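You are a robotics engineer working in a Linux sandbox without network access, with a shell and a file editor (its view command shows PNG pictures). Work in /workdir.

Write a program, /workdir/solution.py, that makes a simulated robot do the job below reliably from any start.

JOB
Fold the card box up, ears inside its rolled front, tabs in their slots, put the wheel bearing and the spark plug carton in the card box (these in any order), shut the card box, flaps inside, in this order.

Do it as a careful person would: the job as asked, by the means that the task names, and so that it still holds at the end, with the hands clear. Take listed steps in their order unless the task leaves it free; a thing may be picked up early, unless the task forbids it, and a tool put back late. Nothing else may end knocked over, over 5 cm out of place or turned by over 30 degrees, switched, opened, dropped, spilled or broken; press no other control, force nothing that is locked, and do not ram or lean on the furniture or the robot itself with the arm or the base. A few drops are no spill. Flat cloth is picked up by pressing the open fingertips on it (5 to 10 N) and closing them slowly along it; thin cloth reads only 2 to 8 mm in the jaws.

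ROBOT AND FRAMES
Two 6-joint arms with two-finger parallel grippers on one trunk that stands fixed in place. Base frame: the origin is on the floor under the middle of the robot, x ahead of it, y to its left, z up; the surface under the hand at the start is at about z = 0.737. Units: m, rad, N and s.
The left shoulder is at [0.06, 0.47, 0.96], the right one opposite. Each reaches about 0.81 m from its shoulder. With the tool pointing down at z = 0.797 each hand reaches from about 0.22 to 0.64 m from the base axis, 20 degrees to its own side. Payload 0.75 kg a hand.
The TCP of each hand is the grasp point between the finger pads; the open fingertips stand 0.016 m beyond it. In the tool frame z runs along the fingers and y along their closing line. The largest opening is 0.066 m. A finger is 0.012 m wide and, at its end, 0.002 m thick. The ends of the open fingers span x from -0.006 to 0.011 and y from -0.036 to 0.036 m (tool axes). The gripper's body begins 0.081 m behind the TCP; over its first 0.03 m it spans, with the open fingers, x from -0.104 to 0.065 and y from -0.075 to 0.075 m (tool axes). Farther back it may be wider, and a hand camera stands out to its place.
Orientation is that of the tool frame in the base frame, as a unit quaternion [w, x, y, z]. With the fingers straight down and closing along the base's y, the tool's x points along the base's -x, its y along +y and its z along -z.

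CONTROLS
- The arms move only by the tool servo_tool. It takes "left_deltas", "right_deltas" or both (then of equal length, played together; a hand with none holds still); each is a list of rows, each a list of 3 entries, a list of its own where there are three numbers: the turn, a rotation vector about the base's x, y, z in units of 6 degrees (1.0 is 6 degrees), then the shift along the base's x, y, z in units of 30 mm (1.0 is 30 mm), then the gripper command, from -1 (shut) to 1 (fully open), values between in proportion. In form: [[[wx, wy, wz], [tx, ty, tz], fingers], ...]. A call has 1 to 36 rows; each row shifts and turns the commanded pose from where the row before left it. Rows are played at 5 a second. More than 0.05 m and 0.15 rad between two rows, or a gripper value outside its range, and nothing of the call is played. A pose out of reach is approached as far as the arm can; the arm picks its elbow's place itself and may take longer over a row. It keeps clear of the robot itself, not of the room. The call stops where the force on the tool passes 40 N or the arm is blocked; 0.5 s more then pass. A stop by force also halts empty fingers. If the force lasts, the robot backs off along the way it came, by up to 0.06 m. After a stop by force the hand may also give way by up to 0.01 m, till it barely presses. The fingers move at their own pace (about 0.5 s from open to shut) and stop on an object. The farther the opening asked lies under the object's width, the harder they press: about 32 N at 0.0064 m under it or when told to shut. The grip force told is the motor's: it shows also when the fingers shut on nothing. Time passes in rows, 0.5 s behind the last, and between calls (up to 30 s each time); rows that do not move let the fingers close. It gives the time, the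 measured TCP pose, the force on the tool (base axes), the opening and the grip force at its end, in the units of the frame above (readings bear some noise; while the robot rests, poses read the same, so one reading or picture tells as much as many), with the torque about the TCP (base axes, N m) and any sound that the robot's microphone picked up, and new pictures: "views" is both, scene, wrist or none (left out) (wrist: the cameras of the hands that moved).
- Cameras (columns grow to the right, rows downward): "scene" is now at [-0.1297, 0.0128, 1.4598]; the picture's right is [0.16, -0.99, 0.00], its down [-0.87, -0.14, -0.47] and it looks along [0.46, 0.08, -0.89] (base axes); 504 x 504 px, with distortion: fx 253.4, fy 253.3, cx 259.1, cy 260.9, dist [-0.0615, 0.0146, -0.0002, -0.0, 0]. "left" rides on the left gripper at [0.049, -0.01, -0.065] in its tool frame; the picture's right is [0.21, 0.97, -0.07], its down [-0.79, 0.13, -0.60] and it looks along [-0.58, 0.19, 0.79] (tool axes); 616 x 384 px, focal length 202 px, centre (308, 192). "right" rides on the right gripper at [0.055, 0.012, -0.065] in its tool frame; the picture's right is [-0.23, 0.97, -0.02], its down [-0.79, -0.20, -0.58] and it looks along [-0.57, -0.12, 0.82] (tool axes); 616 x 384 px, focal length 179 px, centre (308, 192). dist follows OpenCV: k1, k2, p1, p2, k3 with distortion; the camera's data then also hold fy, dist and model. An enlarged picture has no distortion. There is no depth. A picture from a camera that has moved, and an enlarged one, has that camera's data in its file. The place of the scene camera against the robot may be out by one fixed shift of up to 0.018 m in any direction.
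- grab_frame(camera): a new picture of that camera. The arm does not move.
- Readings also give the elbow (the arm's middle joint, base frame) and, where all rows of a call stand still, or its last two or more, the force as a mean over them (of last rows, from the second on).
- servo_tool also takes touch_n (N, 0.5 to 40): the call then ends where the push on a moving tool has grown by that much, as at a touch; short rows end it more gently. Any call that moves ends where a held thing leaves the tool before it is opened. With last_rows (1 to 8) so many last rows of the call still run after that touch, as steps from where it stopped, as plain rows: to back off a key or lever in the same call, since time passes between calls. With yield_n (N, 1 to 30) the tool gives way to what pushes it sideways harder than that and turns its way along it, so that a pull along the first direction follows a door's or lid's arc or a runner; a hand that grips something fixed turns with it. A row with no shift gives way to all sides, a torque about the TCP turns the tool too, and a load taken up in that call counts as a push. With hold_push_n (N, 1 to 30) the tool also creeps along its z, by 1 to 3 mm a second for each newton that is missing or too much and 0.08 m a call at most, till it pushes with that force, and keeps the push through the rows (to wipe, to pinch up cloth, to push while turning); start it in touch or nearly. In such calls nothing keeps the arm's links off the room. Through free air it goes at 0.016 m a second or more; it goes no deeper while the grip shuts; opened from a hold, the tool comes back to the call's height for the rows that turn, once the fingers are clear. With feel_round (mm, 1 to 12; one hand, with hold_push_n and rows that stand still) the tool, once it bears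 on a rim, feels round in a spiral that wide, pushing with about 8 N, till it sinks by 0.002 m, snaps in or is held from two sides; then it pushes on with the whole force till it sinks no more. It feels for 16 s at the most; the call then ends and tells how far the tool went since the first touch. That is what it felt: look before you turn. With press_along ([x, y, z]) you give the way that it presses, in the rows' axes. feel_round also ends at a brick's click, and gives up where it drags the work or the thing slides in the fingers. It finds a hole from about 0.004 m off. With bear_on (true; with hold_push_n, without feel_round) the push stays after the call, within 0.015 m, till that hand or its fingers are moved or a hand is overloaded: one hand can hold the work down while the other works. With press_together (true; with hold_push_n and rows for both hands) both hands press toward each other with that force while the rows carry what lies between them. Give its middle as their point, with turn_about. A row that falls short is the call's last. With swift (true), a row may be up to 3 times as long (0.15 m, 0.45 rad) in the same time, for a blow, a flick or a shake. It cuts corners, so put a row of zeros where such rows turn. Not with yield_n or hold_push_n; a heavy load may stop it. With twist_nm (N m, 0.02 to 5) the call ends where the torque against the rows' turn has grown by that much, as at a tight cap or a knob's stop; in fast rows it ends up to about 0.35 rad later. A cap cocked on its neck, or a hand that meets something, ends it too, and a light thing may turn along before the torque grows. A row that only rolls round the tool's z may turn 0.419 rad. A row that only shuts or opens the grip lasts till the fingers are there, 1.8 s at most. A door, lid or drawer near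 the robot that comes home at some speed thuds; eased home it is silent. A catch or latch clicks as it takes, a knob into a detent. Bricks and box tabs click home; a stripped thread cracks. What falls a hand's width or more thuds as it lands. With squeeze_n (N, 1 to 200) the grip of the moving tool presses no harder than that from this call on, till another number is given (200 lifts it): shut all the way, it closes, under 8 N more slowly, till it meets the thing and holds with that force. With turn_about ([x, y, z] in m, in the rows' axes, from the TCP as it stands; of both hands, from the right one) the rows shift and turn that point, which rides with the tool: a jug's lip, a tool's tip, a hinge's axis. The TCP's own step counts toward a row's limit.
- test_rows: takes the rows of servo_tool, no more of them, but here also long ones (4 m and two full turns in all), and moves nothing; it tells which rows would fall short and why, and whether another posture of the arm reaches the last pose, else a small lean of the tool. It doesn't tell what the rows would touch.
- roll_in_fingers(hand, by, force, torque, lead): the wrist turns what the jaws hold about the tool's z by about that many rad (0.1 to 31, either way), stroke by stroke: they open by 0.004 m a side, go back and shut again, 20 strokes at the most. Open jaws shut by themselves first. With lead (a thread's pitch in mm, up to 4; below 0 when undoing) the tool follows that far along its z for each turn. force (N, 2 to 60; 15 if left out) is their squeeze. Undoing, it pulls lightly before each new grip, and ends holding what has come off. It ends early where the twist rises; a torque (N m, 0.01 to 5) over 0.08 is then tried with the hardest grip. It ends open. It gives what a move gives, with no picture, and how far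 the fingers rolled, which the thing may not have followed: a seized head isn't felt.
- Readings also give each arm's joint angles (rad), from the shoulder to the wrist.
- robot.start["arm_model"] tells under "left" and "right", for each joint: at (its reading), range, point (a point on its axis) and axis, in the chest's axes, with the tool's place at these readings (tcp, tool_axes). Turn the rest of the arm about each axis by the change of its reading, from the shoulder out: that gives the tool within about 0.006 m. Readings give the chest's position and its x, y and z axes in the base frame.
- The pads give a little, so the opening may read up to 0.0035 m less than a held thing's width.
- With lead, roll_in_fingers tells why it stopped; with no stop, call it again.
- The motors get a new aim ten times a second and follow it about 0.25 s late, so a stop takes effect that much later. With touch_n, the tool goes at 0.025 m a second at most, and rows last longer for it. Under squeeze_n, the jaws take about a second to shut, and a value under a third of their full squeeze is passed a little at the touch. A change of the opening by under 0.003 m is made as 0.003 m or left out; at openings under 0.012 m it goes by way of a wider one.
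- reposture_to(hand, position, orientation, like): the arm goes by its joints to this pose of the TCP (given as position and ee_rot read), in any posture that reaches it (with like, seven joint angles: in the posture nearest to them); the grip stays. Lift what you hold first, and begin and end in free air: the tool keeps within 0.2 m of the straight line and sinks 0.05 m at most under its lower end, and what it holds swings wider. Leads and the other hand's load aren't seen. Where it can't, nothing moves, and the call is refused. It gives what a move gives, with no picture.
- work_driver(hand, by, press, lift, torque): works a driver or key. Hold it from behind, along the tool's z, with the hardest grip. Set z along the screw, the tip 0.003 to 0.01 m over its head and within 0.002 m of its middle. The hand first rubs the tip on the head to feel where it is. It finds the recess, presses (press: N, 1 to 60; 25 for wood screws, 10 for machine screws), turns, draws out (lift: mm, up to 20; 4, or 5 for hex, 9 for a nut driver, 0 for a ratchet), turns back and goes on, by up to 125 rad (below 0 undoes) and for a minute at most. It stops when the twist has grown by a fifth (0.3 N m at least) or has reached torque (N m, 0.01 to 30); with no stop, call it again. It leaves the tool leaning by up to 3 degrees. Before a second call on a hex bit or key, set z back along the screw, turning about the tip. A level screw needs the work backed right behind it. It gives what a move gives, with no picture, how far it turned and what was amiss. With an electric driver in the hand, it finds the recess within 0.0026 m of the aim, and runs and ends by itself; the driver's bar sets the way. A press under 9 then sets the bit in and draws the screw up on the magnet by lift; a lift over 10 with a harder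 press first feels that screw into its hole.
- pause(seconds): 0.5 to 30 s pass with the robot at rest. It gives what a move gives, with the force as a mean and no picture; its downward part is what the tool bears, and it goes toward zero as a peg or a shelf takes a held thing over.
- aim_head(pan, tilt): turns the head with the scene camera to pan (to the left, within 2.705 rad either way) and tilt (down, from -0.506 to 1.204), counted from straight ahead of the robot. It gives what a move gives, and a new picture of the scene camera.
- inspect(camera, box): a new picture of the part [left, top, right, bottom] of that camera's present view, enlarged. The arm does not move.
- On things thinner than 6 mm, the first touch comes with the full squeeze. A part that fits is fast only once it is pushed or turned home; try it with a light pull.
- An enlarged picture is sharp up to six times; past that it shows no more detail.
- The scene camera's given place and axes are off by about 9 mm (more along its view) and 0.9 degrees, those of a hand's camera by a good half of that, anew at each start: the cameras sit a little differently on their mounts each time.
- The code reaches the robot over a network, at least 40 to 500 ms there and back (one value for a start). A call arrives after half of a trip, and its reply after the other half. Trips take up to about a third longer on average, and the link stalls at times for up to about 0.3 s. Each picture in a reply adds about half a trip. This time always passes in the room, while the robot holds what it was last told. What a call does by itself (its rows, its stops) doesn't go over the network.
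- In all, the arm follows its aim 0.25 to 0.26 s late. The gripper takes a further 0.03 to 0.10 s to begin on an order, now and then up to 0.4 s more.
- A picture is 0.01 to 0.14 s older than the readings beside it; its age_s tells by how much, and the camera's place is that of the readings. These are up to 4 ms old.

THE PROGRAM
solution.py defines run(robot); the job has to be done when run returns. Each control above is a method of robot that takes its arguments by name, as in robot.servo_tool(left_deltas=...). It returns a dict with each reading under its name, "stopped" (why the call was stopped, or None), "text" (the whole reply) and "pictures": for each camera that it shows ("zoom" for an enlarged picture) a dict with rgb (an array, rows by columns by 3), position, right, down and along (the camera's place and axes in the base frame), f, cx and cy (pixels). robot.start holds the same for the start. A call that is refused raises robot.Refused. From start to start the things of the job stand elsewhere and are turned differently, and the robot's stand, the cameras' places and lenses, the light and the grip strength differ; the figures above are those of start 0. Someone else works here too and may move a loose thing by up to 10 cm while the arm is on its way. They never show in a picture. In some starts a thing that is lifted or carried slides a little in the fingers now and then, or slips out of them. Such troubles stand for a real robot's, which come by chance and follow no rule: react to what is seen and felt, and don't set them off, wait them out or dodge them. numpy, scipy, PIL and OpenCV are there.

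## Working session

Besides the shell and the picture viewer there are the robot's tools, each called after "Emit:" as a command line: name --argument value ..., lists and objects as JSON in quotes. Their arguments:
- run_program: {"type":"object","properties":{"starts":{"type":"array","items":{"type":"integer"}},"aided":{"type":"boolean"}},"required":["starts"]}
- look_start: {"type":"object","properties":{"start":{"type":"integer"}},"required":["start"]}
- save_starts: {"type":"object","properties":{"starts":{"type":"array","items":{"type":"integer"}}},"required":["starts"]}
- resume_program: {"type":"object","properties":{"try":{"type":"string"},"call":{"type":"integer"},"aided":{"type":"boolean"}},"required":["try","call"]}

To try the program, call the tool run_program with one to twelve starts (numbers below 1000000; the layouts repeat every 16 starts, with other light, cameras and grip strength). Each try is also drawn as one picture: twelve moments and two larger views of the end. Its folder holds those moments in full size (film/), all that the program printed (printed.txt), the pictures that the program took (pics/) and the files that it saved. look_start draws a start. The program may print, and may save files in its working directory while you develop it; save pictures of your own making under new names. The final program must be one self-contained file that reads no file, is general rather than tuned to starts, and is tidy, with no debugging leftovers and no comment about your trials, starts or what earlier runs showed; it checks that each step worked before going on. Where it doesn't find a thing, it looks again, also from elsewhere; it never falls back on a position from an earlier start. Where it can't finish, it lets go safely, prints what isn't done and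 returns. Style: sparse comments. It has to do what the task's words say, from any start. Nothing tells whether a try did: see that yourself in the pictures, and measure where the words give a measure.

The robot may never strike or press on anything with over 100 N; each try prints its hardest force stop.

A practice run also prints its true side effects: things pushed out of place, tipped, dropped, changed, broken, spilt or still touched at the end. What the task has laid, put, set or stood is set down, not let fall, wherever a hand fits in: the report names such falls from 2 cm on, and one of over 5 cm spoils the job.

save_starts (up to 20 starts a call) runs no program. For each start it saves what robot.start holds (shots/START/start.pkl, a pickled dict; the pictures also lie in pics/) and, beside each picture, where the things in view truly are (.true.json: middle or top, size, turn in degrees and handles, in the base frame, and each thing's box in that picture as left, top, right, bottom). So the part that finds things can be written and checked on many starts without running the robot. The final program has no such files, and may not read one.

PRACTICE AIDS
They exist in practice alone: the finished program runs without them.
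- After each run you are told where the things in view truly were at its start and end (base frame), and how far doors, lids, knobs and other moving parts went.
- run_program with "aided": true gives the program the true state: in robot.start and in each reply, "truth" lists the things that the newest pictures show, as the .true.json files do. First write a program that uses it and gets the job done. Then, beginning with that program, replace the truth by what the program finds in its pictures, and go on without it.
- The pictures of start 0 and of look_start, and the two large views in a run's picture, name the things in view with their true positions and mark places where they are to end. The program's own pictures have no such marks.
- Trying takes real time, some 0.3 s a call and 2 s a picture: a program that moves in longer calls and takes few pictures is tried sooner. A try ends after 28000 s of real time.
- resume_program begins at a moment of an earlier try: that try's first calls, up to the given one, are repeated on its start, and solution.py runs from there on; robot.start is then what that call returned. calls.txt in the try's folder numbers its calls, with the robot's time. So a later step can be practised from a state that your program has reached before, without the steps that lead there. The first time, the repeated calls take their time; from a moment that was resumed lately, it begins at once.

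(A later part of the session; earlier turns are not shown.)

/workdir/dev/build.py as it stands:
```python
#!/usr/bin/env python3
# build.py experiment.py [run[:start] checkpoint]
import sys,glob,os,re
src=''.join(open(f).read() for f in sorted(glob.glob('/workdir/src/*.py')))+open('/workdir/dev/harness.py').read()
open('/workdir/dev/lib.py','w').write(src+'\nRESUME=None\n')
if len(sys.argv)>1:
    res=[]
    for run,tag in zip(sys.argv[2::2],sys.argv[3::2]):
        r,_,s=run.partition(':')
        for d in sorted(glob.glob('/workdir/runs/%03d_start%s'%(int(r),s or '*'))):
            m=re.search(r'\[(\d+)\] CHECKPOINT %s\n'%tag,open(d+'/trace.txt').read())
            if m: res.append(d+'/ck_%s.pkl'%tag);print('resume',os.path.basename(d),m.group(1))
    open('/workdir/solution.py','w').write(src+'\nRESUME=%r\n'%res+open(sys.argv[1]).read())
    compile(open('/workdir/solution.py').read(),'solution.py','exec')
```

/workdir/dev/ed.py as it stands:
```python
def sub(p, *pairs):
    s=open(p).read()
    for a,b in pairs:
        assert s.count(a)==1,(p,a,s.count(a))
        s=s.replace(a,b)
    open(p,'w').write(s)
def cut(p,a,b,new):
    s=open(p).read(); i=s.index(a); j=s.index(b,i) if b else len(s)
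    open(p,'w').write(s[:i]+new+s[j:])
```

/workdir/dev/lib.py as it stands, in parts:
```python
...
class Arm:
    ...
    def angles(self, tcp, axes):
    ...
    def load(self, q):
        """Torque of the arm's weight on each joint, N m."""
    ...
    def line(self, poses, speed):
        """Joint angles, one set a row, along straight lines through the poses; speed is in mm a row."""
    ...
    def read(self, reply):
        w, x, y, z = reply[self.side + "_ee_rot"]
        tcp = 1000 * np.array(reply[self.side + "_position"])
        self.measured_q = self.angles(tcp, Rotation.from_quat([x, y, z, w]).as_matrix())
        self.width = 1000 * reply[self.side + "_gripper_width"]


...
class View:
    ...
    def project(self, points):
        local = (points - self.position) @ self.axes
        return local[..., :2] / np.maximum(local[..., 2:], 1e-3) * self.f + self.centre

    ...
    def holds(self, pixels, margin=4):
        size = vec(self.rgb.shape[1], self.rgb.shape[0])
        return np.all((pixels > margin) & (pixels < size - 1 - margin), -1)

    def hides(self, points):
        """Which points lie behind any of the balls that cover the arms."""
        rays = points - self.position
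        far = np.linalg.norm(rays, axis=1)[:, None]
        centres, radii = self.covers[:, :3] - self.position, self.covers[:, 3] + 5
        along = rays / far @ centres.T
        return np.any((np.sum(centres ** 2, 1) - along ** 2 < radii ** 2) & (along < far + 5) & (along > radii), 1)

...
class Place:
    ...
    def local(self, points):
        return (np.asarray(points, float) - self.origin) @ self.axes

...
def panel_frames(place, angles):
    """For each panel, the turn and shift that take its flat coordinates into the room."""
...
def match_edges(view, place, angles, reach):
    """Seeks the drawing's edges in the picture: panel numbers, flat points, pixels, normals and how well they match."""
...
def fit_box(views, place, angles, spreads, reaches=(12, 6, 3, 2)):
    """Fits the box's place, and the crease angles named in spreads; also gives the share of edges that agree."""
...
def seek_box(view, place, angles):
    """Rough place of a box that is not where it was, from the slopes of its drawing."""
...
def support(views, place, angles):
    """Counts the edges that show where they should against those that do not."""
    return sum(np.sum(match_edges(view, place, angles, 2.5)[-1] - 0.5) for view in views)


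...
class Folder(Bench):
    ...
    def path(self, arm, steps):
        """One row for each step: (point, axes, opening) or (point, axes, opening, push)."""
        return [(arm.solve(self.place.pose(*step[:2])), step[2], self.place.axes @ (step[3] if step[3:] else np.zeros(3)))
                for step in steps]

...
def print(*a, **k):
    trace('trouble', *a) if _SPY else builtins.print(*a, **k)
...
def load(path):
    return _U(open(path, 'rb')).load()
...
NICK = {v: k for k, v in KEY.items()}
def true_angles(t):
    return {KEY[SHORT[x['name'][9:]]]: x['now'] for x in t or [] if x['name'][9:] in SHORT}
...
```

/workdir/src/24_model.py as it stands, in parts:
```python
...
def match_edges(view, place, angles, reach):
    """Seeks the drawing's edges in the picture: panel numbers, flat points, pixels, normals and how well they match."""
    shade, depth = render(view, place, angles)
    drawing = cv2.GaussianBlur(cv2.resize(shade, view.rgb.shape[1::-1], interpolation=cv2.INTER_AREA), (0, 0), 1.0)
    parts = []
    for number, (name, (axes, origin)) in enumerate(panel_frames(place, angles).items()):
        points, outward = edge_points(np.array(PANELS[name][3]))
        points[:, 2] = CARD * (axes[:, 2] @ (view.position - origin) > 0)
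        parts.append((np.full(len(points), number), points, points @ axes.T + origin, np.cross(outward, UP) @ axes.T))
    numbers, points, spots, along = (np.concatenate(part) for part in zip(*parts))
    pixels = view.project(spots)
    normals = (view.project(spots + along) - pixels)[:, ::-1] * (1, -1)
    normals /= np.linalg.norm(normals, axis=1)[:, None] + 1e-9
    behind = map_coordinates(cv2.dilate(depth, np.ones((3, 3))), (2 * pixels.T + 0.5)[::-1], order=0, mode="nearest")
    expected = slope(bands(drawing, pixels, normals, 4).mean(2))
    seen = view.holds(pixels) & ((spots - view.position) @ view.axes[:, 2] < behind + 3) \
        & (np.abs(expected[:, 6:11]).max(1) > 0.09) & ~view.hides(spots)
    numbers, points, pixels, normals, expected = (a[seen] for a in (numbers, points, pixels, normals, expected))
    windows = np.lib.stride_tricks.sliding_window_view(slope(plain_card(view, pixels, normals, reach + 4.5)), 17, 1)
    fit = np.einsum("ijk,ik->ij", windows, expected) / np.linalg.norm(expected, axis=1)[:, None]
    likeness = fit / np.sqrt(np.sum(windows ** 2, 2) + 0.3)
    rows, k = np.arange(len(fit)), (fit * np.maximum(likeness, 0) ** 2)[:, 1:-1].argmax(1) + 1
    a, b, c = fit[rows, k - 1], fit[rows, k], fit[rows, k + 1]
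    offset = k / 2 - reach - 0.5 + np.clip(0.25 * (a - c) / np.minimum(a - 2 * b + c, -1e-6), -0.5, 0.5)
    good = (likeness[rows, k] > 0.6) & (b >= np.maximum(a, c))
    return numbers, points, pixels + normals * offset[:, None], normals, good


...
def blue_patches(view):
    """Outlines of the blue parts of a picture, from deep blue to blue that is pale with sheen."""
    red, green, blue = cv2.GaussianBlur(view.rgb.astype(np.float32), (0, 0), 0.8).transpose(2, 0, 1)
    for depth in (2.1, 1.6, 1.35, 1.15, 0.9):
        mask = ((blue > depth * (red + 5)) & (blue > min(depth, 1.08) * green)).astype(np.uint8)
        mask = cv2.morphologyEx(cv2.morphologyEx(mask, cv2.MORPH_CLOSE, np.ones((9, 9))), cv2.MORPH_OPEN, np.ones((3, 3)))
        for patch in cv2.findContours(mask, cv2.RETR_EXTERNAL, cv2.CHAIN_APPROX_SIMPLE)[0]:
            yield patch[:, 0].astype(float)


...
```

```bash
cd /workdir && python3 - <<'E'
import sys; sys.path.insert(0,'dev')
from ed import *
sub('src/24_model.py',('''            yield patch[:, 0].astype(float)
''','''            if cv2.contourArea(patch) > 150 and vivid[cv2.fillPoly(0 * mask, [patch], 1) > 0].mean() > 0.2:
                yield patch[:, 0].astype(float)
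'''),('''    for depth in (2.1, 1.6''','''    vivid = blue > 1.25 * red + 18
    for depth in (2.1, 1.6'''))
E
python3 dev/build.py; cat >> dev/d2.py <<'E'
    for o in out:
        if isinstance(o[3][1],np.ndarray) and np.linalg.norm(o[3][1])>5: print('    ',o)
        if o[3][1] is None and (o[3][0] is not None or o[1]): print('    miss',o)
E
python3 dev/d2.py
```

```text
040_start2 | s0 n2 fp0 m41.9 x42.0 | s1 n2 fp0 m42.5 x42.7 | h0 n0 fp0 | h1 n0 fp0
     ('k089', False, True, [array([31. , 28.3]), array([31.4, 29. ])])
     ('k094', False, True, [array([31.8, 27.3]), array([31.9, 27.7])])
042_start0 | s0 n0 fp0 | s1 n0 fp0 | h0 n1 fp0 m1.9 x1.9 | h1 n1 fp0 m1.8 x1.8
042_start14 | s0 n0 fp0 | s1 n0 fp0 | h0 n0 fp0 | h1 n1 fp0 m3.3 x3.3
044_start0 | s0 n0 fp0 | s1 n0 fp0 | h0 n1 fp0 m1.6 x1.6 | h1 n1 fp0 m1.6 x1.6
044_start14 | s0 n0 fp0 | s1 n0 fp0 | h0 n0 fp0 | h1 n1 fp0 m1.3 x1.3
047_start0 | s0 n0 fp0 | s1 n0 fp0 | h0 n1 fp0 m2.4 x2.4 | h1 n1 fp0 m2.4 x2.4
047_start1 | s0 n0 fp0 | s1 n0 fp0 | h0 n0 fp0 | h1 n0 fp0
047_start8 | s0 n0 fp0 | s1 n0 fp0 | h0 n0 fp0 | h1 n0 fp0
047_start9 | s0 n0 fp0 | s1 n0 fp0 | h0 n1 fp0 m1.1 x1.1 | h1 n1 fp0 m1.3 x1.3
048_start11 | s0 n18 fp0 m2.3 x12.4 | s1 n25 fp0 m2.6 x12.4 | h0 n2 fp0 m0.7 x1.4 | h1 n2 fp0 m1.1 x1.7
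     ('k093', False, True, [array([-12.3,   1.5]), array([-12.3,   1.5])])
     ('k158', False, True, [None, array([-7.1, -1.8])])
048_start2 | s0 n1 fp0 m2.5 x2.5 | s1 n3 fp0 m6.2 x9.4 | h0 n0 fp0 | h1 n0 fp0
     ('k135', False, True, [None, array([7.7, 5.4])])
     ('k230', False, True, [None, array([5.4, 3.7])])
048_start7 | s0 n1 fp0 m1.7 x1.7 | s1 n1 fp0 m1.2 x1.2 | h0 n2 fp0 m2.9 x4.1 | h1 n2 fp0 m1.3 x1.8
050_start7 | s0 n3 fp0 m1.7 x1.9 | s1 n3 fp0 m0.7 x0.8 | h0 n1 fp0 m1.6 x1.6 | h1 n1 fp0 m1.6 x1.6
051_start2 | s0 n8 fp0 m2.8 x3.5 | s1 n10 fp0 m2.9 x5.6 | h0 n0 fp0 | h1 n0 fp0
     ('k417', False, True, [None, array([3.7, 4.2])])
     ('k428', False, True, [None, array([2.9, 4.5])])
051_start3 | s0 n11 fp0 m4.9 x27.5 | s1 n11 fp0 m4.9 x27.5 | h0 n1 fp0 m0.2 x0.2 | h1 n1 fp0 m0.2 x0.2
     ('k391', False, True, [array([-26.7,   6.5]), array([-26.7,   6.5])])
051_start4 | s0 n10 fp0 m1.9 x10.9 | s1 n10 fp0 m0.7 x1.2 | h0 n2 fp0 m1.0 x1.6 | h1 n2 fp0 m1.0 x1.6
051_start5 | s0 n9 fp0 m2.1 x5.0 | s1 n9 fp0 m1.6 x2.9 | h0 n1 fp0 m0.6 x0.6 | h1 n1 fp0 m1.2 x1.2
053_start4 | s0 n1 fp0 m1.1 x1.1 | s1 n1 fp0 m0.8 x0.8 | h0 n0 fp0 | h1 n0 fp0
054_start4 | s0 n4 fp0 m8.5 x11.4 | s1 n4 fp0 m1.2 x1.7 | h0 n0 fp0 | h1 n0 fp0
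055_start10 | s0 n3 fp0 m2.8 x3.7 | s1 n7 fp0 m10.2 x19.5 | h0 n2 fp0 m0.9 x0.9 | h1 n2 fp0 m1.1 x1.3
     ('k379', False, True, [None, array([-18.8,   5.3])])
     ('k381', False, True, [None, array([-18.4,   5. ])])
     ('k385', False, True, [None, array([-18.5,   4.3])])
055_start12 | s0 n15 fp0 m5.3 x8.2 | s1 n19 fp0 m3.2 x6.4 | h0 n1 fp0 m0.9 x0.9 | h1 n1 fp0 m0.4 x0.4
     ('k089', False, True, [array([-7.9,  2. ]), array([-6. ,  1.8])])
     ('k160', False, True, [array([-8.2, -0.6]), array([-6.4, -0.5])])
     ('k233', False, True, [None, array([ 6.1, -1.7])])
055_start13 | s0 n13 fp0 m2.4 x3.7 | s1 n14 fp0 m3.1 x4.6 | h0 n0 fp0 | h1 n1 fp0 m1.7 x1.7
055_start14 | s0 n13 fp0 m4.0 x11.8 | s1 n13 fp0 m3.5 x11.8 | h0 n1 fp0 m1.5 x1.5 | h1 n2 fp0 m1.1 x1.6
     ('k415', False, True, [array([-11.8,  -0.2]), array([-11.8,  -0.2])])
     ('k459', False, True, [array([-8.6,  0. ]), array([-8.6,  0. ])])
     ('k488', False, True, [array([-10.1,   0.4]), array([-10.1,   0.4])])
055_start2 | s0 n14 fp0 m1.1 x1.6 | s1 n14 fp0 m1.3 x2.8 | h0 n1 fp0 m0.8 x0.8 | h1 n1 fp0 m0.3 x0.3
055_start6 | s0 n6 fp0 m4.3 x6.0 | s1 n6 fp0 m3.5 x5.2 | h0 n2 fp0 m3.1 x3.2 | h1 n2 fp0 m2.6 x2.6
     ('k473', False, True, [array([-6. ,  0.4]), array([-5.1,  1. ])])
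     ('k487', False, True, [array([-6. ,  0.4]), array([-5.1,  1. ])])
```

```bash
cd /workdir && cat > dev/d3.py <<'E'
import sys,glob; sys.path.insert(0,'dev')
from lib import *
from multiprocessing import Pool
def one(d):
    out=[]
    for f in sorted(glob.glob(d+'/k*_look.pkl')):
        (views,(place,angles),choices,loose,new),t=load(f)
        if not new: continue
        A=true_angles(t)
        ang={**angles,**A}
        p,a,share=fit_box(views[:1],new,ang,dict.fromkeys(loose,3.0),(6,3,2))
        e=np.append(new.local(p.origin)[:2],p.yaw-new.yaw)
        stage=0 if ang['side',1]<60 else 1 if ang['side',-1]<60 else 2 if ang['front']<80 else 3 if ang['back']<30 else 4
        out.append((stage,*e,share))
    return d,np.array(out)
for d,o in Pool(2).map(one,sorted(glob.glob('runs/051*')+glob.glob('runs/055*'))):
    print(d[5:],*[o[o[:,0]==s,1:4].mean(0) for s in range(5) if (o[:,0]==s).any()])
E
time python3 dev/d3.py
```

```text
051_start2 [-0.1 -0.1 -0.4] [-0.4 -0.  -0.4] [ 0.4 -0.1 -0.3] [ 0.3 -0.4 -0.1]
051_start3 [-0.1  0.7  0.1] [0.2 0.5 0.2] [0.8 0.5 0.3] [1.  0.4 0.3] [1.1 0.3 0.4]
051_start4 [ 0.2  0.1 -0. ] [0.6 0.2 0. ] [1.5 0.1 0.3] [2.  0.1 0.4] [2.4 0.1 0.2]
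051_start5 [0.2 0.5 0.3] [0.4 0.5 0.1] [1.5 0.3 0.3] [2.4 0.3 0.6] [2.7 0.4 0.3]
055_start10 [0.3 0.2 0.3] [0.3 0.3 0.4] [1.1 0.1 0.4] [1.6 0.2 0.5] [1.4 0.4 0.6]
055_start12 [0.  0.3 0. ] [ 0.2  0.3 -0.2] [1.  0.2 0. ] [0.9 0.1 0.1] [0.9 0.1 0.2]
055_start13 [-0.1  0.1  0.1] [0.  0.1 0.5] [ 0.7 -0.1  0.5] [ 3.  -0.1  1. ] [2.4 0.  0.7]
055_start14 [0.1 0.1 0. ] [ 0.1 -0.   0.2] [ 1.3 -0.1  0.2] [ 1.9 -0.2  0.5] [2.2 0.2 0.3]
055_start2 [-0.1  0.1  0. ] [-0.1  0.1  0.2] [ 0.8 -0.1  0.2] [ 1.2 -0.2  0.4] [1.3 0.1 0.2]
055_start6 [ 0.3  0.4 -0.3] [ 0.5  0.5 -0.4] [ 1.6  0.4 -0.2] [ 1.1  0.4 -0.1] [ 0.7  0.5 -0.4]
real	1m31.712s
user	2m2.802s
sys	0m7.277s
```

```bash
cd /workdir && cat > dev/d4.py <<'E'
import sys,glob; sys.path.insert(0,'dev')
from lib import *
ims=[]
for f in sys.argv[1:]:
    (views,(place,angles),choices,loose,new),t=load(f)
    ang={**angles,**true_angles(t)}
    v=views[0]
    S=5
    im = cv2.resize(v.rgb, None, fx=S, fy=S,interpolation=cv2.INTER_CUBIC)
    n, p, px, nr, good = match_edges(v, new, ang, 4)
    F = list(panel_frames(new, ang).values())
    U=[]
    for i, q, g,x in zip(n, p, good,px):
        u = S * (v.project(F[i][0] @ q + F[i][1]) + .5)-.5; U.append(u)
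        cv2.circle(im, tuple(np.round(u).astype(int).tolist()), 2, (0, 255, 0) if g else (255, 0, 255), -1)
        if g: cv2.line(im,tuple(np.round(u).astype(int).tolist()),tuple(np.round(S*(x+.5)-.5).astype(int).tolist()),(0,255,255),1)
    U=np.array(U);a=U.min(0).astype(int)-30;b=U.max(0).astype(int)+30
    cv2.imwrite('v/a.png',im[max(a[1],0):b[1],max(a[0],0):b[0],::-1])
E
ls runs/055_start13/k3*_look.pkl | head -8; python3 dev/d4.py $(ls runs/055_start13/k3*_look.pkl | sed -n 1p)
```

```text
runs/055_start13/k308_look.pkl
runs/055_start13/k313_look.pkl
runs/055_start13/k325_look.pkl
runs/055_start13/k337_look.pkl
runs/055_start13/k340_look.pkl
runs/055_start13/k344_look.pkl
runs/055_start13/k356_look.pkl
runs/055_start13/k361_look.pkl
```

View /workdir/v/a.png

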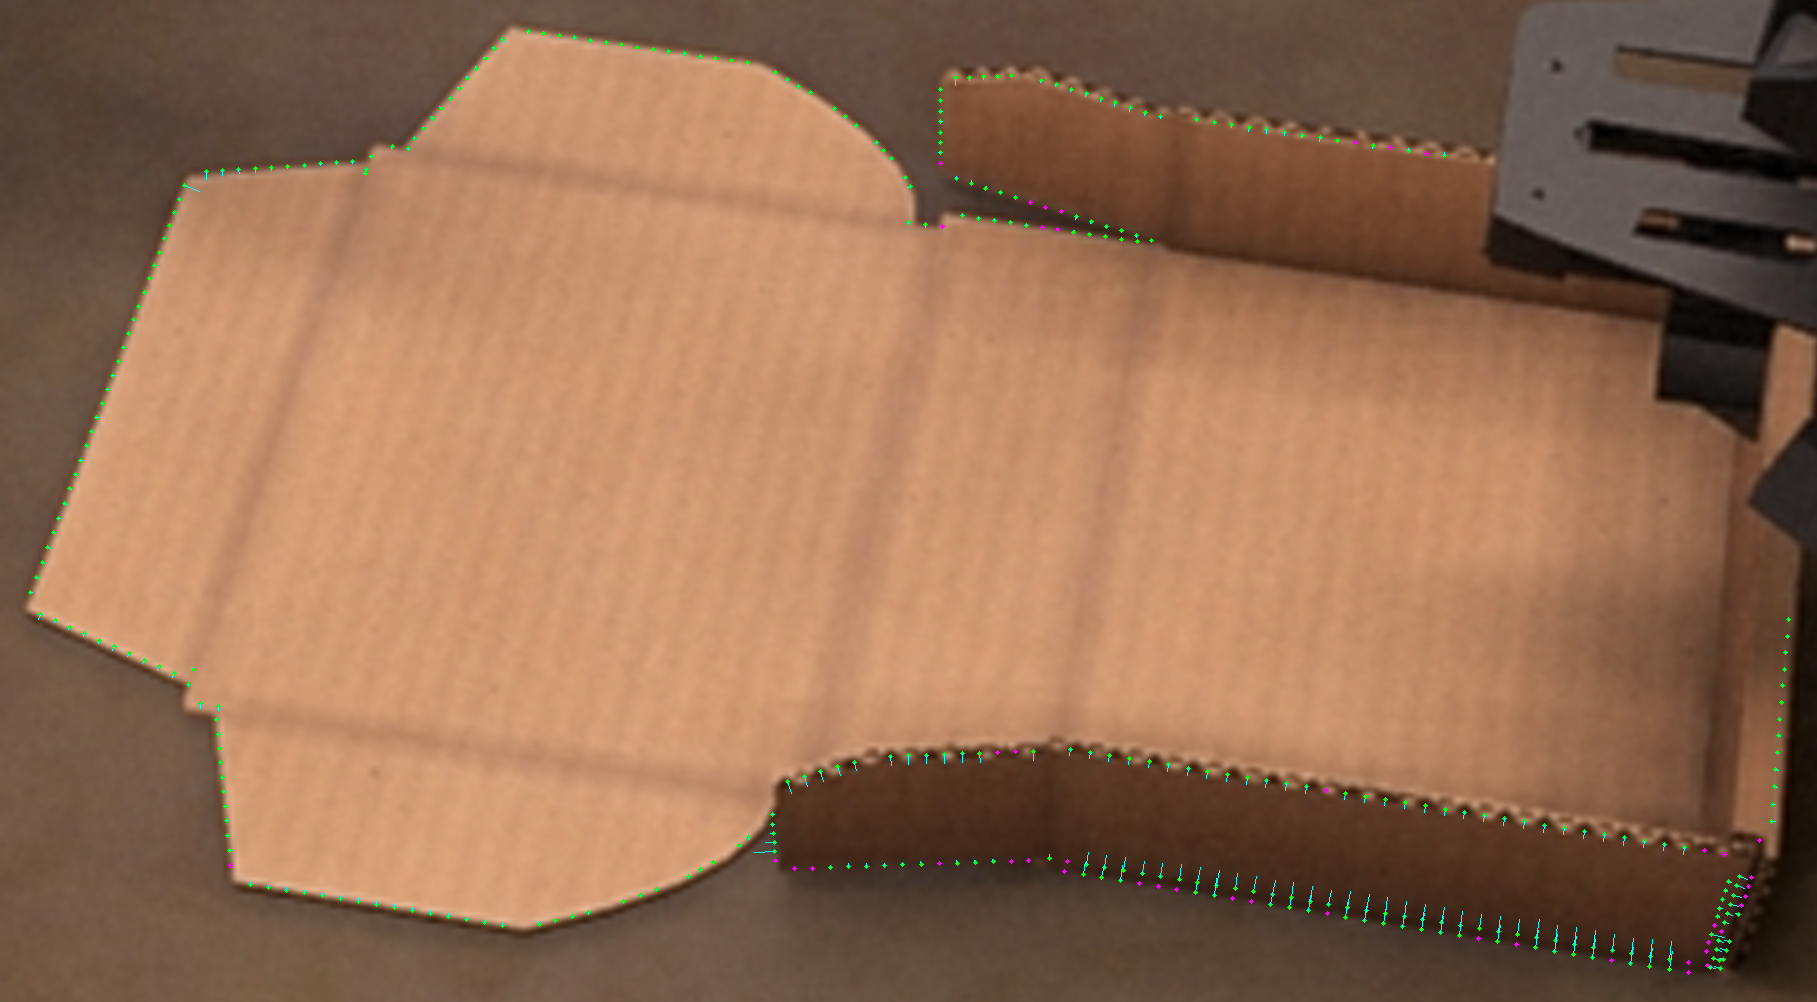

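```bash
cd /workdir && python3 - <<'E'
import sys; sys.path.insert(0,'dev')
from ed import *
sub('src/24_model.py',('''    seen = view.holds(pixels) &''','''    in_shade = np.all(np.abs(place.local(spots)) < (86, 76, 6), 1)
    seen = view.holds(pixels) &'''),('''& ~view.hides(spots)''','''& ~view.hides(spots) & ~in_shade'''))
E
python3 dev/build.py; sed -i 's/o\[o\[:,0\]==s,1:4\].mean(0)/np.append(o[o[:,0]==s,1:4].mean(0),[np.abs(o[o[:,0]==s,1:3]).max(),100*o[o[:,0]==s,4].min()])/' dev/d3.py; python3 dev/d3.py
```

```text
051_start2 [-0.1 -0.1 -0.4  2.7 67.1] [-0.5 -0.  -0.4  0.6 91.3] [-0.3 -0.1 -0.4  0.4 76.2] [-1.9 -0.4 -0.6  2.4 70.6]
051_start3 [-0.1  0.7  0.   1.  91.2] [ 0.2  0.6  0.2  0.8 77.1] [ 0.2  0.5  0.2  0.7 77.3] [-0.6  0.2 -0.1  1.2 62. ] [-0.8  0.3  0.2  1.4 57.3]
051_start4 [ 0.2  0.1 -0.   0.5 92.1] [ 0.6  0.2  0.   0.9 79.3] [ 0.6  0.1  0.1  1.  81.4] [-0.1 -0.1 -0.2  1.  62.7] [-0.8  0.1  0.   2.1 55.3]
051_start5 [ 0.2  0.5  0.3  0.7 89.1] [ 0.4  0.5  0.1  0.8 79.6] [ 0.6  0.4  0.2  0.9 78.8] [-0.4  0.1 -0.1  1.8 61.2] [-1.2  0.5 -0.   2.2 60.7]
055_start10 [ 0.4  0.2  0.3  1.  90.8] [ 0.3  0.3  0.4  0.5 78. ] [ 0.4  0.2  0.3  0.8 77. ] [-0.3  0.   0.   0.9 61.7] [-0.8  0.3  0.3  1.  60.3]
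055_start12 [ 0.1  0.3  0.   0.6 93.7] [ 0.3  0.3 -0.2  0.4 92.4] [ 0.3  0.2 -0.1  0.7 79. ] [-0.4  0.1 -0.2  1.  64.2] [-0.6  0.3  0.1  2.  60.4]
055_start13 [-0.   0.1  0.1  0.6 88.1] [ 0.1  0.1  0.5  0.5 88.8] [ 0.1 -0.2  0.4  0.6 72.7] [-0.7 -0.4  0.1  2.  51.2] [-1.3 -0.   0.4  1.5 59.1]
055_start14 [ 0.1  0.1  0.   0.4 88.9] [ 0.1 -0.   0.1  0.3 92.3] [ 0.5 -0.1  0.1  0.8 73.1] [-0.7 -0.3 -0.1  1.4 58.9] [-1.3  0.   0.1  2.4 50. ]
055_start2 [-0.1  0.1  0.   0.4 84.8] [-0.   0.1  0.2  0.3 76.8] [ 0.1 -0.   0.1  0.5 77.8] [-0.8 -0.2 -0.1  1.3 61.8] [-1.7  0.1  0.1  2.7 55.1]
055_start6 [ 0.3  0.4 -0.3  0.7 92.5] [ 0.6  0.5 -0.4  1.  91.5] [ 0.8  0.4 -0.4  1.3 74. ] [-1.1  0.2 -0.7  1.5 63.2] [-1.4  0.4 -0.5  3.3 53.7]
```

```bash
cd /workdir && cp src/24_model.py /tmp/m_shade.py && python3 - <<'E'
import sys; sys.path.insert(0,'dev')
from ed import *
sub('src/24_model.py',('''    in_shade = np.all(np.abs(place.local(spots)) < (86, 76, 6), 1)
''',''),('''& ~in_shade''','''& (numbers > 0)'''))
E
python3 dev/build.py; python3 dev/d3.py
```

```text
051_start2 [-0.1 -0.1 -0.4  2.7 65.5] [-0.4 -0.1 -0.4  0.6 90.8] [ 0.1 -0.1 -0.3  0.6 72.6] [-0.9 -0.4 -0.3  1.9 57.5]
051_start3 [-0.1  0.7  0.1  1.  90.4] [ 0.2  0.5  0.2  0.8 77.5] [ 0.6  0.5  0.3  1.  75.1] [ 0.7  0.3  0.3  1.3 61. ] [-0.1  0.3  0.2  1.1 57.2]
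051_start4 [ 0.2  0.1 -0.   0.5 91.9] [ 0.6  0.2  0.   0.9 79.2] [ 1.   0.1  0.2  1.5 76.7] [ 1.3  0.   0.2  2.5 63. ] [ 0.5  0.1  0.1  2.4 56.4]
051_start5 [ 0.2  0.5  0.3  0.8 89.7] [ 0.3  0.5  0.1  0.8 80. ] [ 1.1  0.3  0.3  1.9 76.2] [ 0.8  0.3  0.2  2.8 55.7] [ 0.9  0.4  0.1  2.9 54.6]
055_start10 [ 0.3  0.2  0.3  0.9 91.1] [ 0.3  0.3  0.4  0.6 78.4] [ 0.9  0.2  0.4  1.6 75.2] [ 1.1  0.2  0.4  1.9 60.5] [-0.4  0.4  0.4  0.5 56.5]
055_start12 [ 0.1  0.3  0.   0.6 93.5] [ 0.2  0.3 -0.2  0.4 93.2] [ 0.7  0.2 -0.   1.4 76.6] [ 0.4  0.1 -0.   1.2 63.8] [ 0.3  0.2  0.1  1.5 51.8]
055_start13 [-0.1  0.1  0.1  0.7 87.9] [-0.   0.1  0.5  0.7 88.1] [ 0.3 -0.2  0.4  0.7 65.3] [-0.1 -0.2  0.2  4.  48.4] [-0.6 -0.1  0.4  4.1 53.9]
055_start14 [ 0.1  0.1  0.   0.4 89.4] [ 0.1 -0.   0.2  0.2 92.5] [ 0.9 -0.2  0.2  1.7 71.9] [ 0.9 -0.2  0.3  2.4 56.2] [ 0.2  0.1  0.2  2.5 42.9]
055_start2 [-0.1  0.1  0.   0.4 85.4] [-0.   0.1  0.2  0.3 76.9] [ 0.6 -0.1  0.1  1.1 71.6] [ 0.5 -0.2  0.2  1.5 59.9] [-0.4  0.2  0.1  2.  52.7]
055_start6 [ 0.3  0.4 -0.3  0.6 93.2] [ 0.5  0.5 -0.4  1.1 91.6] [ 1.2  0.4 -0.3  2.  74.9] [ 0.   0.3 -0.4  1.4 63.6] [-0.4  0.5 -0.5  1.7 57.8]
```

```bash
cd /workdir && cp /tmp/m_shade.py src/24_model.py && python3 dev/build.py && cat > dev/d5.py <<'E'
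import sys,glob; sys.path.insert(0,'dev')
src=open('dev/lib.py').read()
for a,b in zip(sys.argv[2::2],sys.argv[3::2]):
    assert a in src,a
    src=src.replace(a,b)
exec(src)
from multiprocessing import Pool
def judge(job,views,place,angles,choices,share): job.share=share
class Fake(Bench):
    def __init__(s): pass
def one(d):
    out=[];bad=[]
    for f in sorted(glob.glob(d+'/k*_look.pkl')):
        (views,(place,angles),choices,loose,new),t=load(f)
        if not new: continue
        A=true_angles(t)
        if {**angles,**A}['side',-1]<60 and not choices: continue
        spreads = dict.fromkeys(loose, 3.0)
        p, a, share = fit_box(views[:1], place, angles, spreads)
        if share < 0.55:
            other = fit_box(views[:1], seek_box(views[0], place, angles), angles, spreads)
            p, a, share = max((p, a, share), other, key=lambda fit: fit[2])
        if choices:
            def merit(choice):
                surprise = sum(abs(angle - angles[name]) for name, angle in choice.items())
                return support(views, p, {**a, **choice}) - min(surprise / 2, 5)
            spreads.update(dict.fromkeys(choices[0], 10.0))
            fits = [fit_box(views, p, {**a, **choice}, spreads, (6, 3, 2)) for choice in sorted(choices, key=merit)[-1 if len(choices[0])==1 else -6:]]
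            p, a, closer = max(fits, key=lambda fit: fit[2]); share=max(share,closer)
            for k in choices[0]:
                if k in A and abs(a[k]-A[k])>4.5: bad.append('%s:%s%+d'%(f.split('/')[-1][1:4],NICK[k],a[k]-A[k]))
        e=np.append(new.local(p.origin)[:2],p.yaw-new.yaw)
        ang={**angles,**A}
        stage=0 if ang['front']<80 else 1 if ang['back']<30 else 2
        out.append((stage,*e,share))
    return d,np.array(out),bad
for d,o,bad in Pool(2).map(one,sorted(glob.glob('runs/'+sys.argv[1]))):
    print(d[5:],*[np.append(o[o[:,0]==s,1].mean(0),[np.abs(o[o[:,0]==s,1:3]).max(),100*o[o[:,0]==s,4].min()]) for s in range(3) if (o[:,0]==s).any()],*bad)
E
export OMP_NUM_THREADS=1 OPENBLAS_NUM_THREADS=1; time python3 dev/d5.py '055*'; python3 dev/d5.py '055*' '(0.8 + 0.2 * normal[2])' '(0.6 + 0.4 * normal[2])'
```

```text
055_start10 [ 0.6  1.1 76.9] [-0.   1.2 60.4] [-0.5  1.6 61.3] 263:WT+6 299:WT-7 299:IW-10 444:FL-4
055_start12 [ 0.4  1.  77.1] [-0.1  1.1 70. ] [-0.6  2.2 60.3] 251:WT+6 283:WT-9 283:IW-10 516:FL-24
055_start13 [ 0.2  0.9 72.4] [-0.1  3.2 48.9] [-0.4  4.4 59.7] 297:WT-9 297:IW-9 439:nW-5
055_start14 [ 0.6  0.9 73.4] [-0.   1.5 59.6] [-0.9  1.9 53.4] 311:WT-10 311:IW-9
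055_start2 [ 0.2  0.7 76.3] [-0.4  1.3 62.9] [-1.2  3.  55.4] 516:FL-24
055_start6 [ 0.8  1.4 75.2] [-0.6  1.5 60.8] [-1.6  3.5 61.7]
055_start10 [ 0.4  0.9 72.4] [ 0.3  1.6 66.8] [-0.1  0.7 66. ] 263:WT+4 299:WT-5 421:nW-5 444:FL-4
055_start12 [ 0.4  1.2 79.2] [-0.2  1.2 73.9] [-0.9  2.4 63.7] 183:nS+4 251:WT+6 268:FW-5 283:WT-8 283:IW-10 426:FL-4
055_start13 [ 0.1  0.6 73.2] [ 0.3  4.4 56.1] [-0.3  1.9 58.9] 297:WT-17 297:IW-9 439:nW-13 449:fW+5
055_start14 [ 0.4  0.9 74.8] [ 0.2  2.8 68.8] [-0.2  2.2 53.5] 311:WT-9 311:IW-9 433:nW-8
055_start2 [ 0.1  0.7 76.8] [-0.3  1.7 63.6] [-0.7  2.  61.9] 227:nFE-7 283:WT-8
055_start6 [ 0.7  1.2 78.4] [-0.5  1.4 62.1] [-1.3  3.2 57.7] 297:WT-6 297:IW-9 418:nW-6
real	4m39.827s
user	6m57.224s
sys	0m39.455s
```

```bash
cd /workdir && ./t 55 12 500 520 | cut -c1-220; ./t 55 13 395 440 | cut -c1-200
```

```text
== 055_start12 04_19:03
500 look BW=91 LID=60
503 flap in 390 -24 749 3 0 LID=64 FL=107
503 note lag 2.12 -1.33
504 flap down BW=88 LID=79 FL=98
507 pressed nBE=96 fBE=98 BW=90 LID=92 FL=88
509 look nBE=94 fBE=96
509 SEEN 0.63  1.3 0.2 -0.1 LID+6
509 note tucked 105 98 87
516 look 390 -25 749 3 0 BW=88
516 bent LID 97
516 CHECKPOINT shut
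516 end
== 055_start13 04_19:03
401 look 387 -18 750 0 0 LID=0 FL=14
401 bent FL 16
403 SEEN 0.62  3. -0.3 1. 
407 SEEN 0.66 3.1 0.4 0.9
411 TEXT 'stopped in row 13 left hand: the force on the tool passed its limit at 45 N the readings are from after the stop; the commanded pose is now the measured one'
411 trouble Bending a crease again: stopped in row 13 left hand: the force on the tool passed its limit at 45 N the readings are from after the stop; the commanded pose is now the measured one.
422 bent nW 12
424 SEEN 0.62 3.1 0.1 0.8
428 look 387 -19 750 1 0
428 SEEN 0.66 3.2 0. 0.7
435 over 162.2 387 -21 750 0 0 nW=160
439 look nW=95
439 SEEN 0.68 3.7 0.3 0.5 nW-6
439 bent nW 89
```

```bash
cd /workdir && cat > dev/d6.py <<'E'
import sys,glob,pickle,numpy as np
for d in sorted(glob.glob('runs/04[0-9]*')+glob.glob('runs/05*')):
    try: L=pickle.load(open(d+'/log.pkl','rb'))
    except Exception: continue
    last={};o=[]
    for n,name,kw,r in L:
        for x in r.get('truth') or []:
            if x['name'] in('wheel bearing','spark plug carton','card box'):
                c=1000*np.array(x['centre'])
                k=x['name']
                if k in last and np.linalg.norm((c-last[k][1])[:2])>(8 if k!='card box' else 25):
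                    g=[1 for m,nm,kk,rr in L if last[k][0]-3<=m<=n and kk.get('squeeze_n') in(28,7)]
                    if not g: o.append('%s %d-%d %s'%(k[-6:],last[k][0],n,np.round(c-last[k][1]).astype(int)[:2]))
                last[k]=n,c
    print(d[5:],*o,sep=' | ')
E
python3 dev/d6.py
```

```text
040_start0
040_start14
040_start2 | rd box 37-38 [-79   4] | earing 37-38 [-22   1]
040_start8 | earing 23-24 [-20   5]
041_start0 | earing 20-21 [ 91 -18]
041_start14
042_start0 | rd box 46-47 [ -8 -59]
042_start14 | rd box 46-47 [-43 -36]
043_start0
043_start14
044_start0 | rd box 48-49 [ -8 -61]
044_start14 | rd box 48-49 [-49 -36]
045_start0 | rd box 48-49 [-23 -72]
046_start14
047_start0 | rd box 48-49 [-20 -71] | rd box 237-238 [ -2 -41] | rd box 238-239 [ 1 29] | rd box 299-300 [ -4 -73]
047_start1 | rd box 28-29 [-86  32]
047_start8 | rd box 28-29 [69 28] | rd box 260-261 [ -2 -29] | rd box 282-283 [ -3 -39] | rd box 283-284 [ 2 28] | rd box 304-305 [ -3 -39] | rd box 305-306 [ 2 29] | rd box 326-327 [ -3 -39] | rd box 327-328 [ 2 29]
047_start9 | rd box 48-49 [ 10 -98]
048_start11 | rd box 56-57 [44  7] | rd box 234-235 [ -2 -41] | rd box 235-236 [ 1 30] | rd box 286-287 [ 10 -78] | rd box 368-369 [ 0 39] | rd box 369-370 [  0 -29]
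048_start2 | rd box 43-44 [-94   5] | rd box 233-234 [ -3 -43] | rd box 234-235 [ 2 31] | rd box 289-290 [  4 -82]
048_start7 | rd box 56-57 [ 11 -44] | rd box 248-249 [ -3 -40] | rd box 249-250 [ 2 30] | rd box 308-309 [  5 -86] | rd box 390-391 [ 0 42] | rd box 391-392 [  0 -31]
049_start7 | rd box 507-508 [  5 -30] | earing 507-508 [ 11 -27] | carton 507-508 [  3 -37] | earing 508-509 [ -2 -16] | carton 508-509 [ -1 -18] | carton 531-532 [8 2]
050_start7
051_start2 | rd box 43-44 [-96   4] | rd box 258-259 [ -3 -42] | rd box 259-260 [ 2 30] | rd box 312-313 [  7 -81] | rd box 396-397 [-2 39] | rd box 397-398 [  1 -29]
051_start3 | rd box 222-223 [ -3 -42] | rd box 223-224 [ 1 31] | rd box 276-277 [  6 -77] | rd box 360-361 [ 0 39] | rd box 361-362 [  0 -29]
051_start4 | rd box 43-44 [-29  15] | rd box 236-237 [ -3 -42] | rd box 237-238 [ 2 31] | rd box 290-291 [  3 -78] | rd box 374-375 [ 1 40] | rd box 375-376 [ -1 -30]
051_start5 | rd box 56-57 [-26  23] | rd box 249-250 [ -2 -41] | rd box 250-251 [ 1 30] | rd box 307-308 [  0 -78] | rd box 391-392 [-2 40] | rd box 392-393 [  1 -30]
052_start4 | earing 521-522 [ 16 -12] | carton 521-522 [ 19 -24] | rd box 535-536 [-24  17] | earing 535-536 [-24  14] | carton 535-536 [-24  20] | earing 546-547 [ 17 -12] | carton 546-547 [ 18 -16] | earing 561-562 [-21   5] | carton 561-562 [-21   8] | earing 572-573 [ 16 -11] | carton 572-573 [ 16 -14] | earing 586-587 [-17  10] | carton 586-587 [-18  12] | earing 597-598 [ 15 -11] | carton 597-598 [ 15 -13]
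053_start4
054_start4 | earing 541-542 [-4  8] | carton 541-542 [-4 11]
055_start10 | rd box 56-57 [-13 -50] | rd box 248-249 [ -3 -42] | rd box 249-250 [ 2 31] | rd box 304-305 [  4 -76] | rd box 388-389 [ 0 41] | rd box 389-390 [  0 -30] | earing 483-484 [ 74 -25]
055_start12 | rd box 236-237 [ -4 -41] | rd box 237-238 [ 3 30] | rd box 288-289 [  3 -87] | rd box 372-373 [-1 40] | rd box 373-374 [  1 -30]
055_start13 | rd box 43-44 [-24 -29] | rd box 250-251 [ -4 -42] | rd box 251-252 [ 3 31] | rd box 302-303 [ -2 -79] | rd box 386-387 [ 0 39] | rd box 387-388 [  0 -29] | earing 533-534 [-11   6] | carton 533-534 [-11   3]
055_start14 | rd box 56-57 [-34 -34] | rd box 264-265 [ -3 -41] | rd box 265-266 [ 2 30] | rd box 316-317 [  2 -84] | rd box 400-401 [ 0 41] | rd box 401-402 [  0 -30]
055_start2 | rd box 43-44 [-97   4] | rd box 236-237 [ -3 -42] | rd box 237-238 [ 2 30] | rd box 288-289 [  8 -83] | rd box 372-373 [-2 40] | rd box 373-374 [  1 -30]
055_start6 | rd box 250-251 [ -3 -41] | rd box 251-252 [ 3 30] | rd box 302-303 [ -2 -83] | rd box 386-387 [ 0 41] | rd box 387-388 [  0 -31]
```

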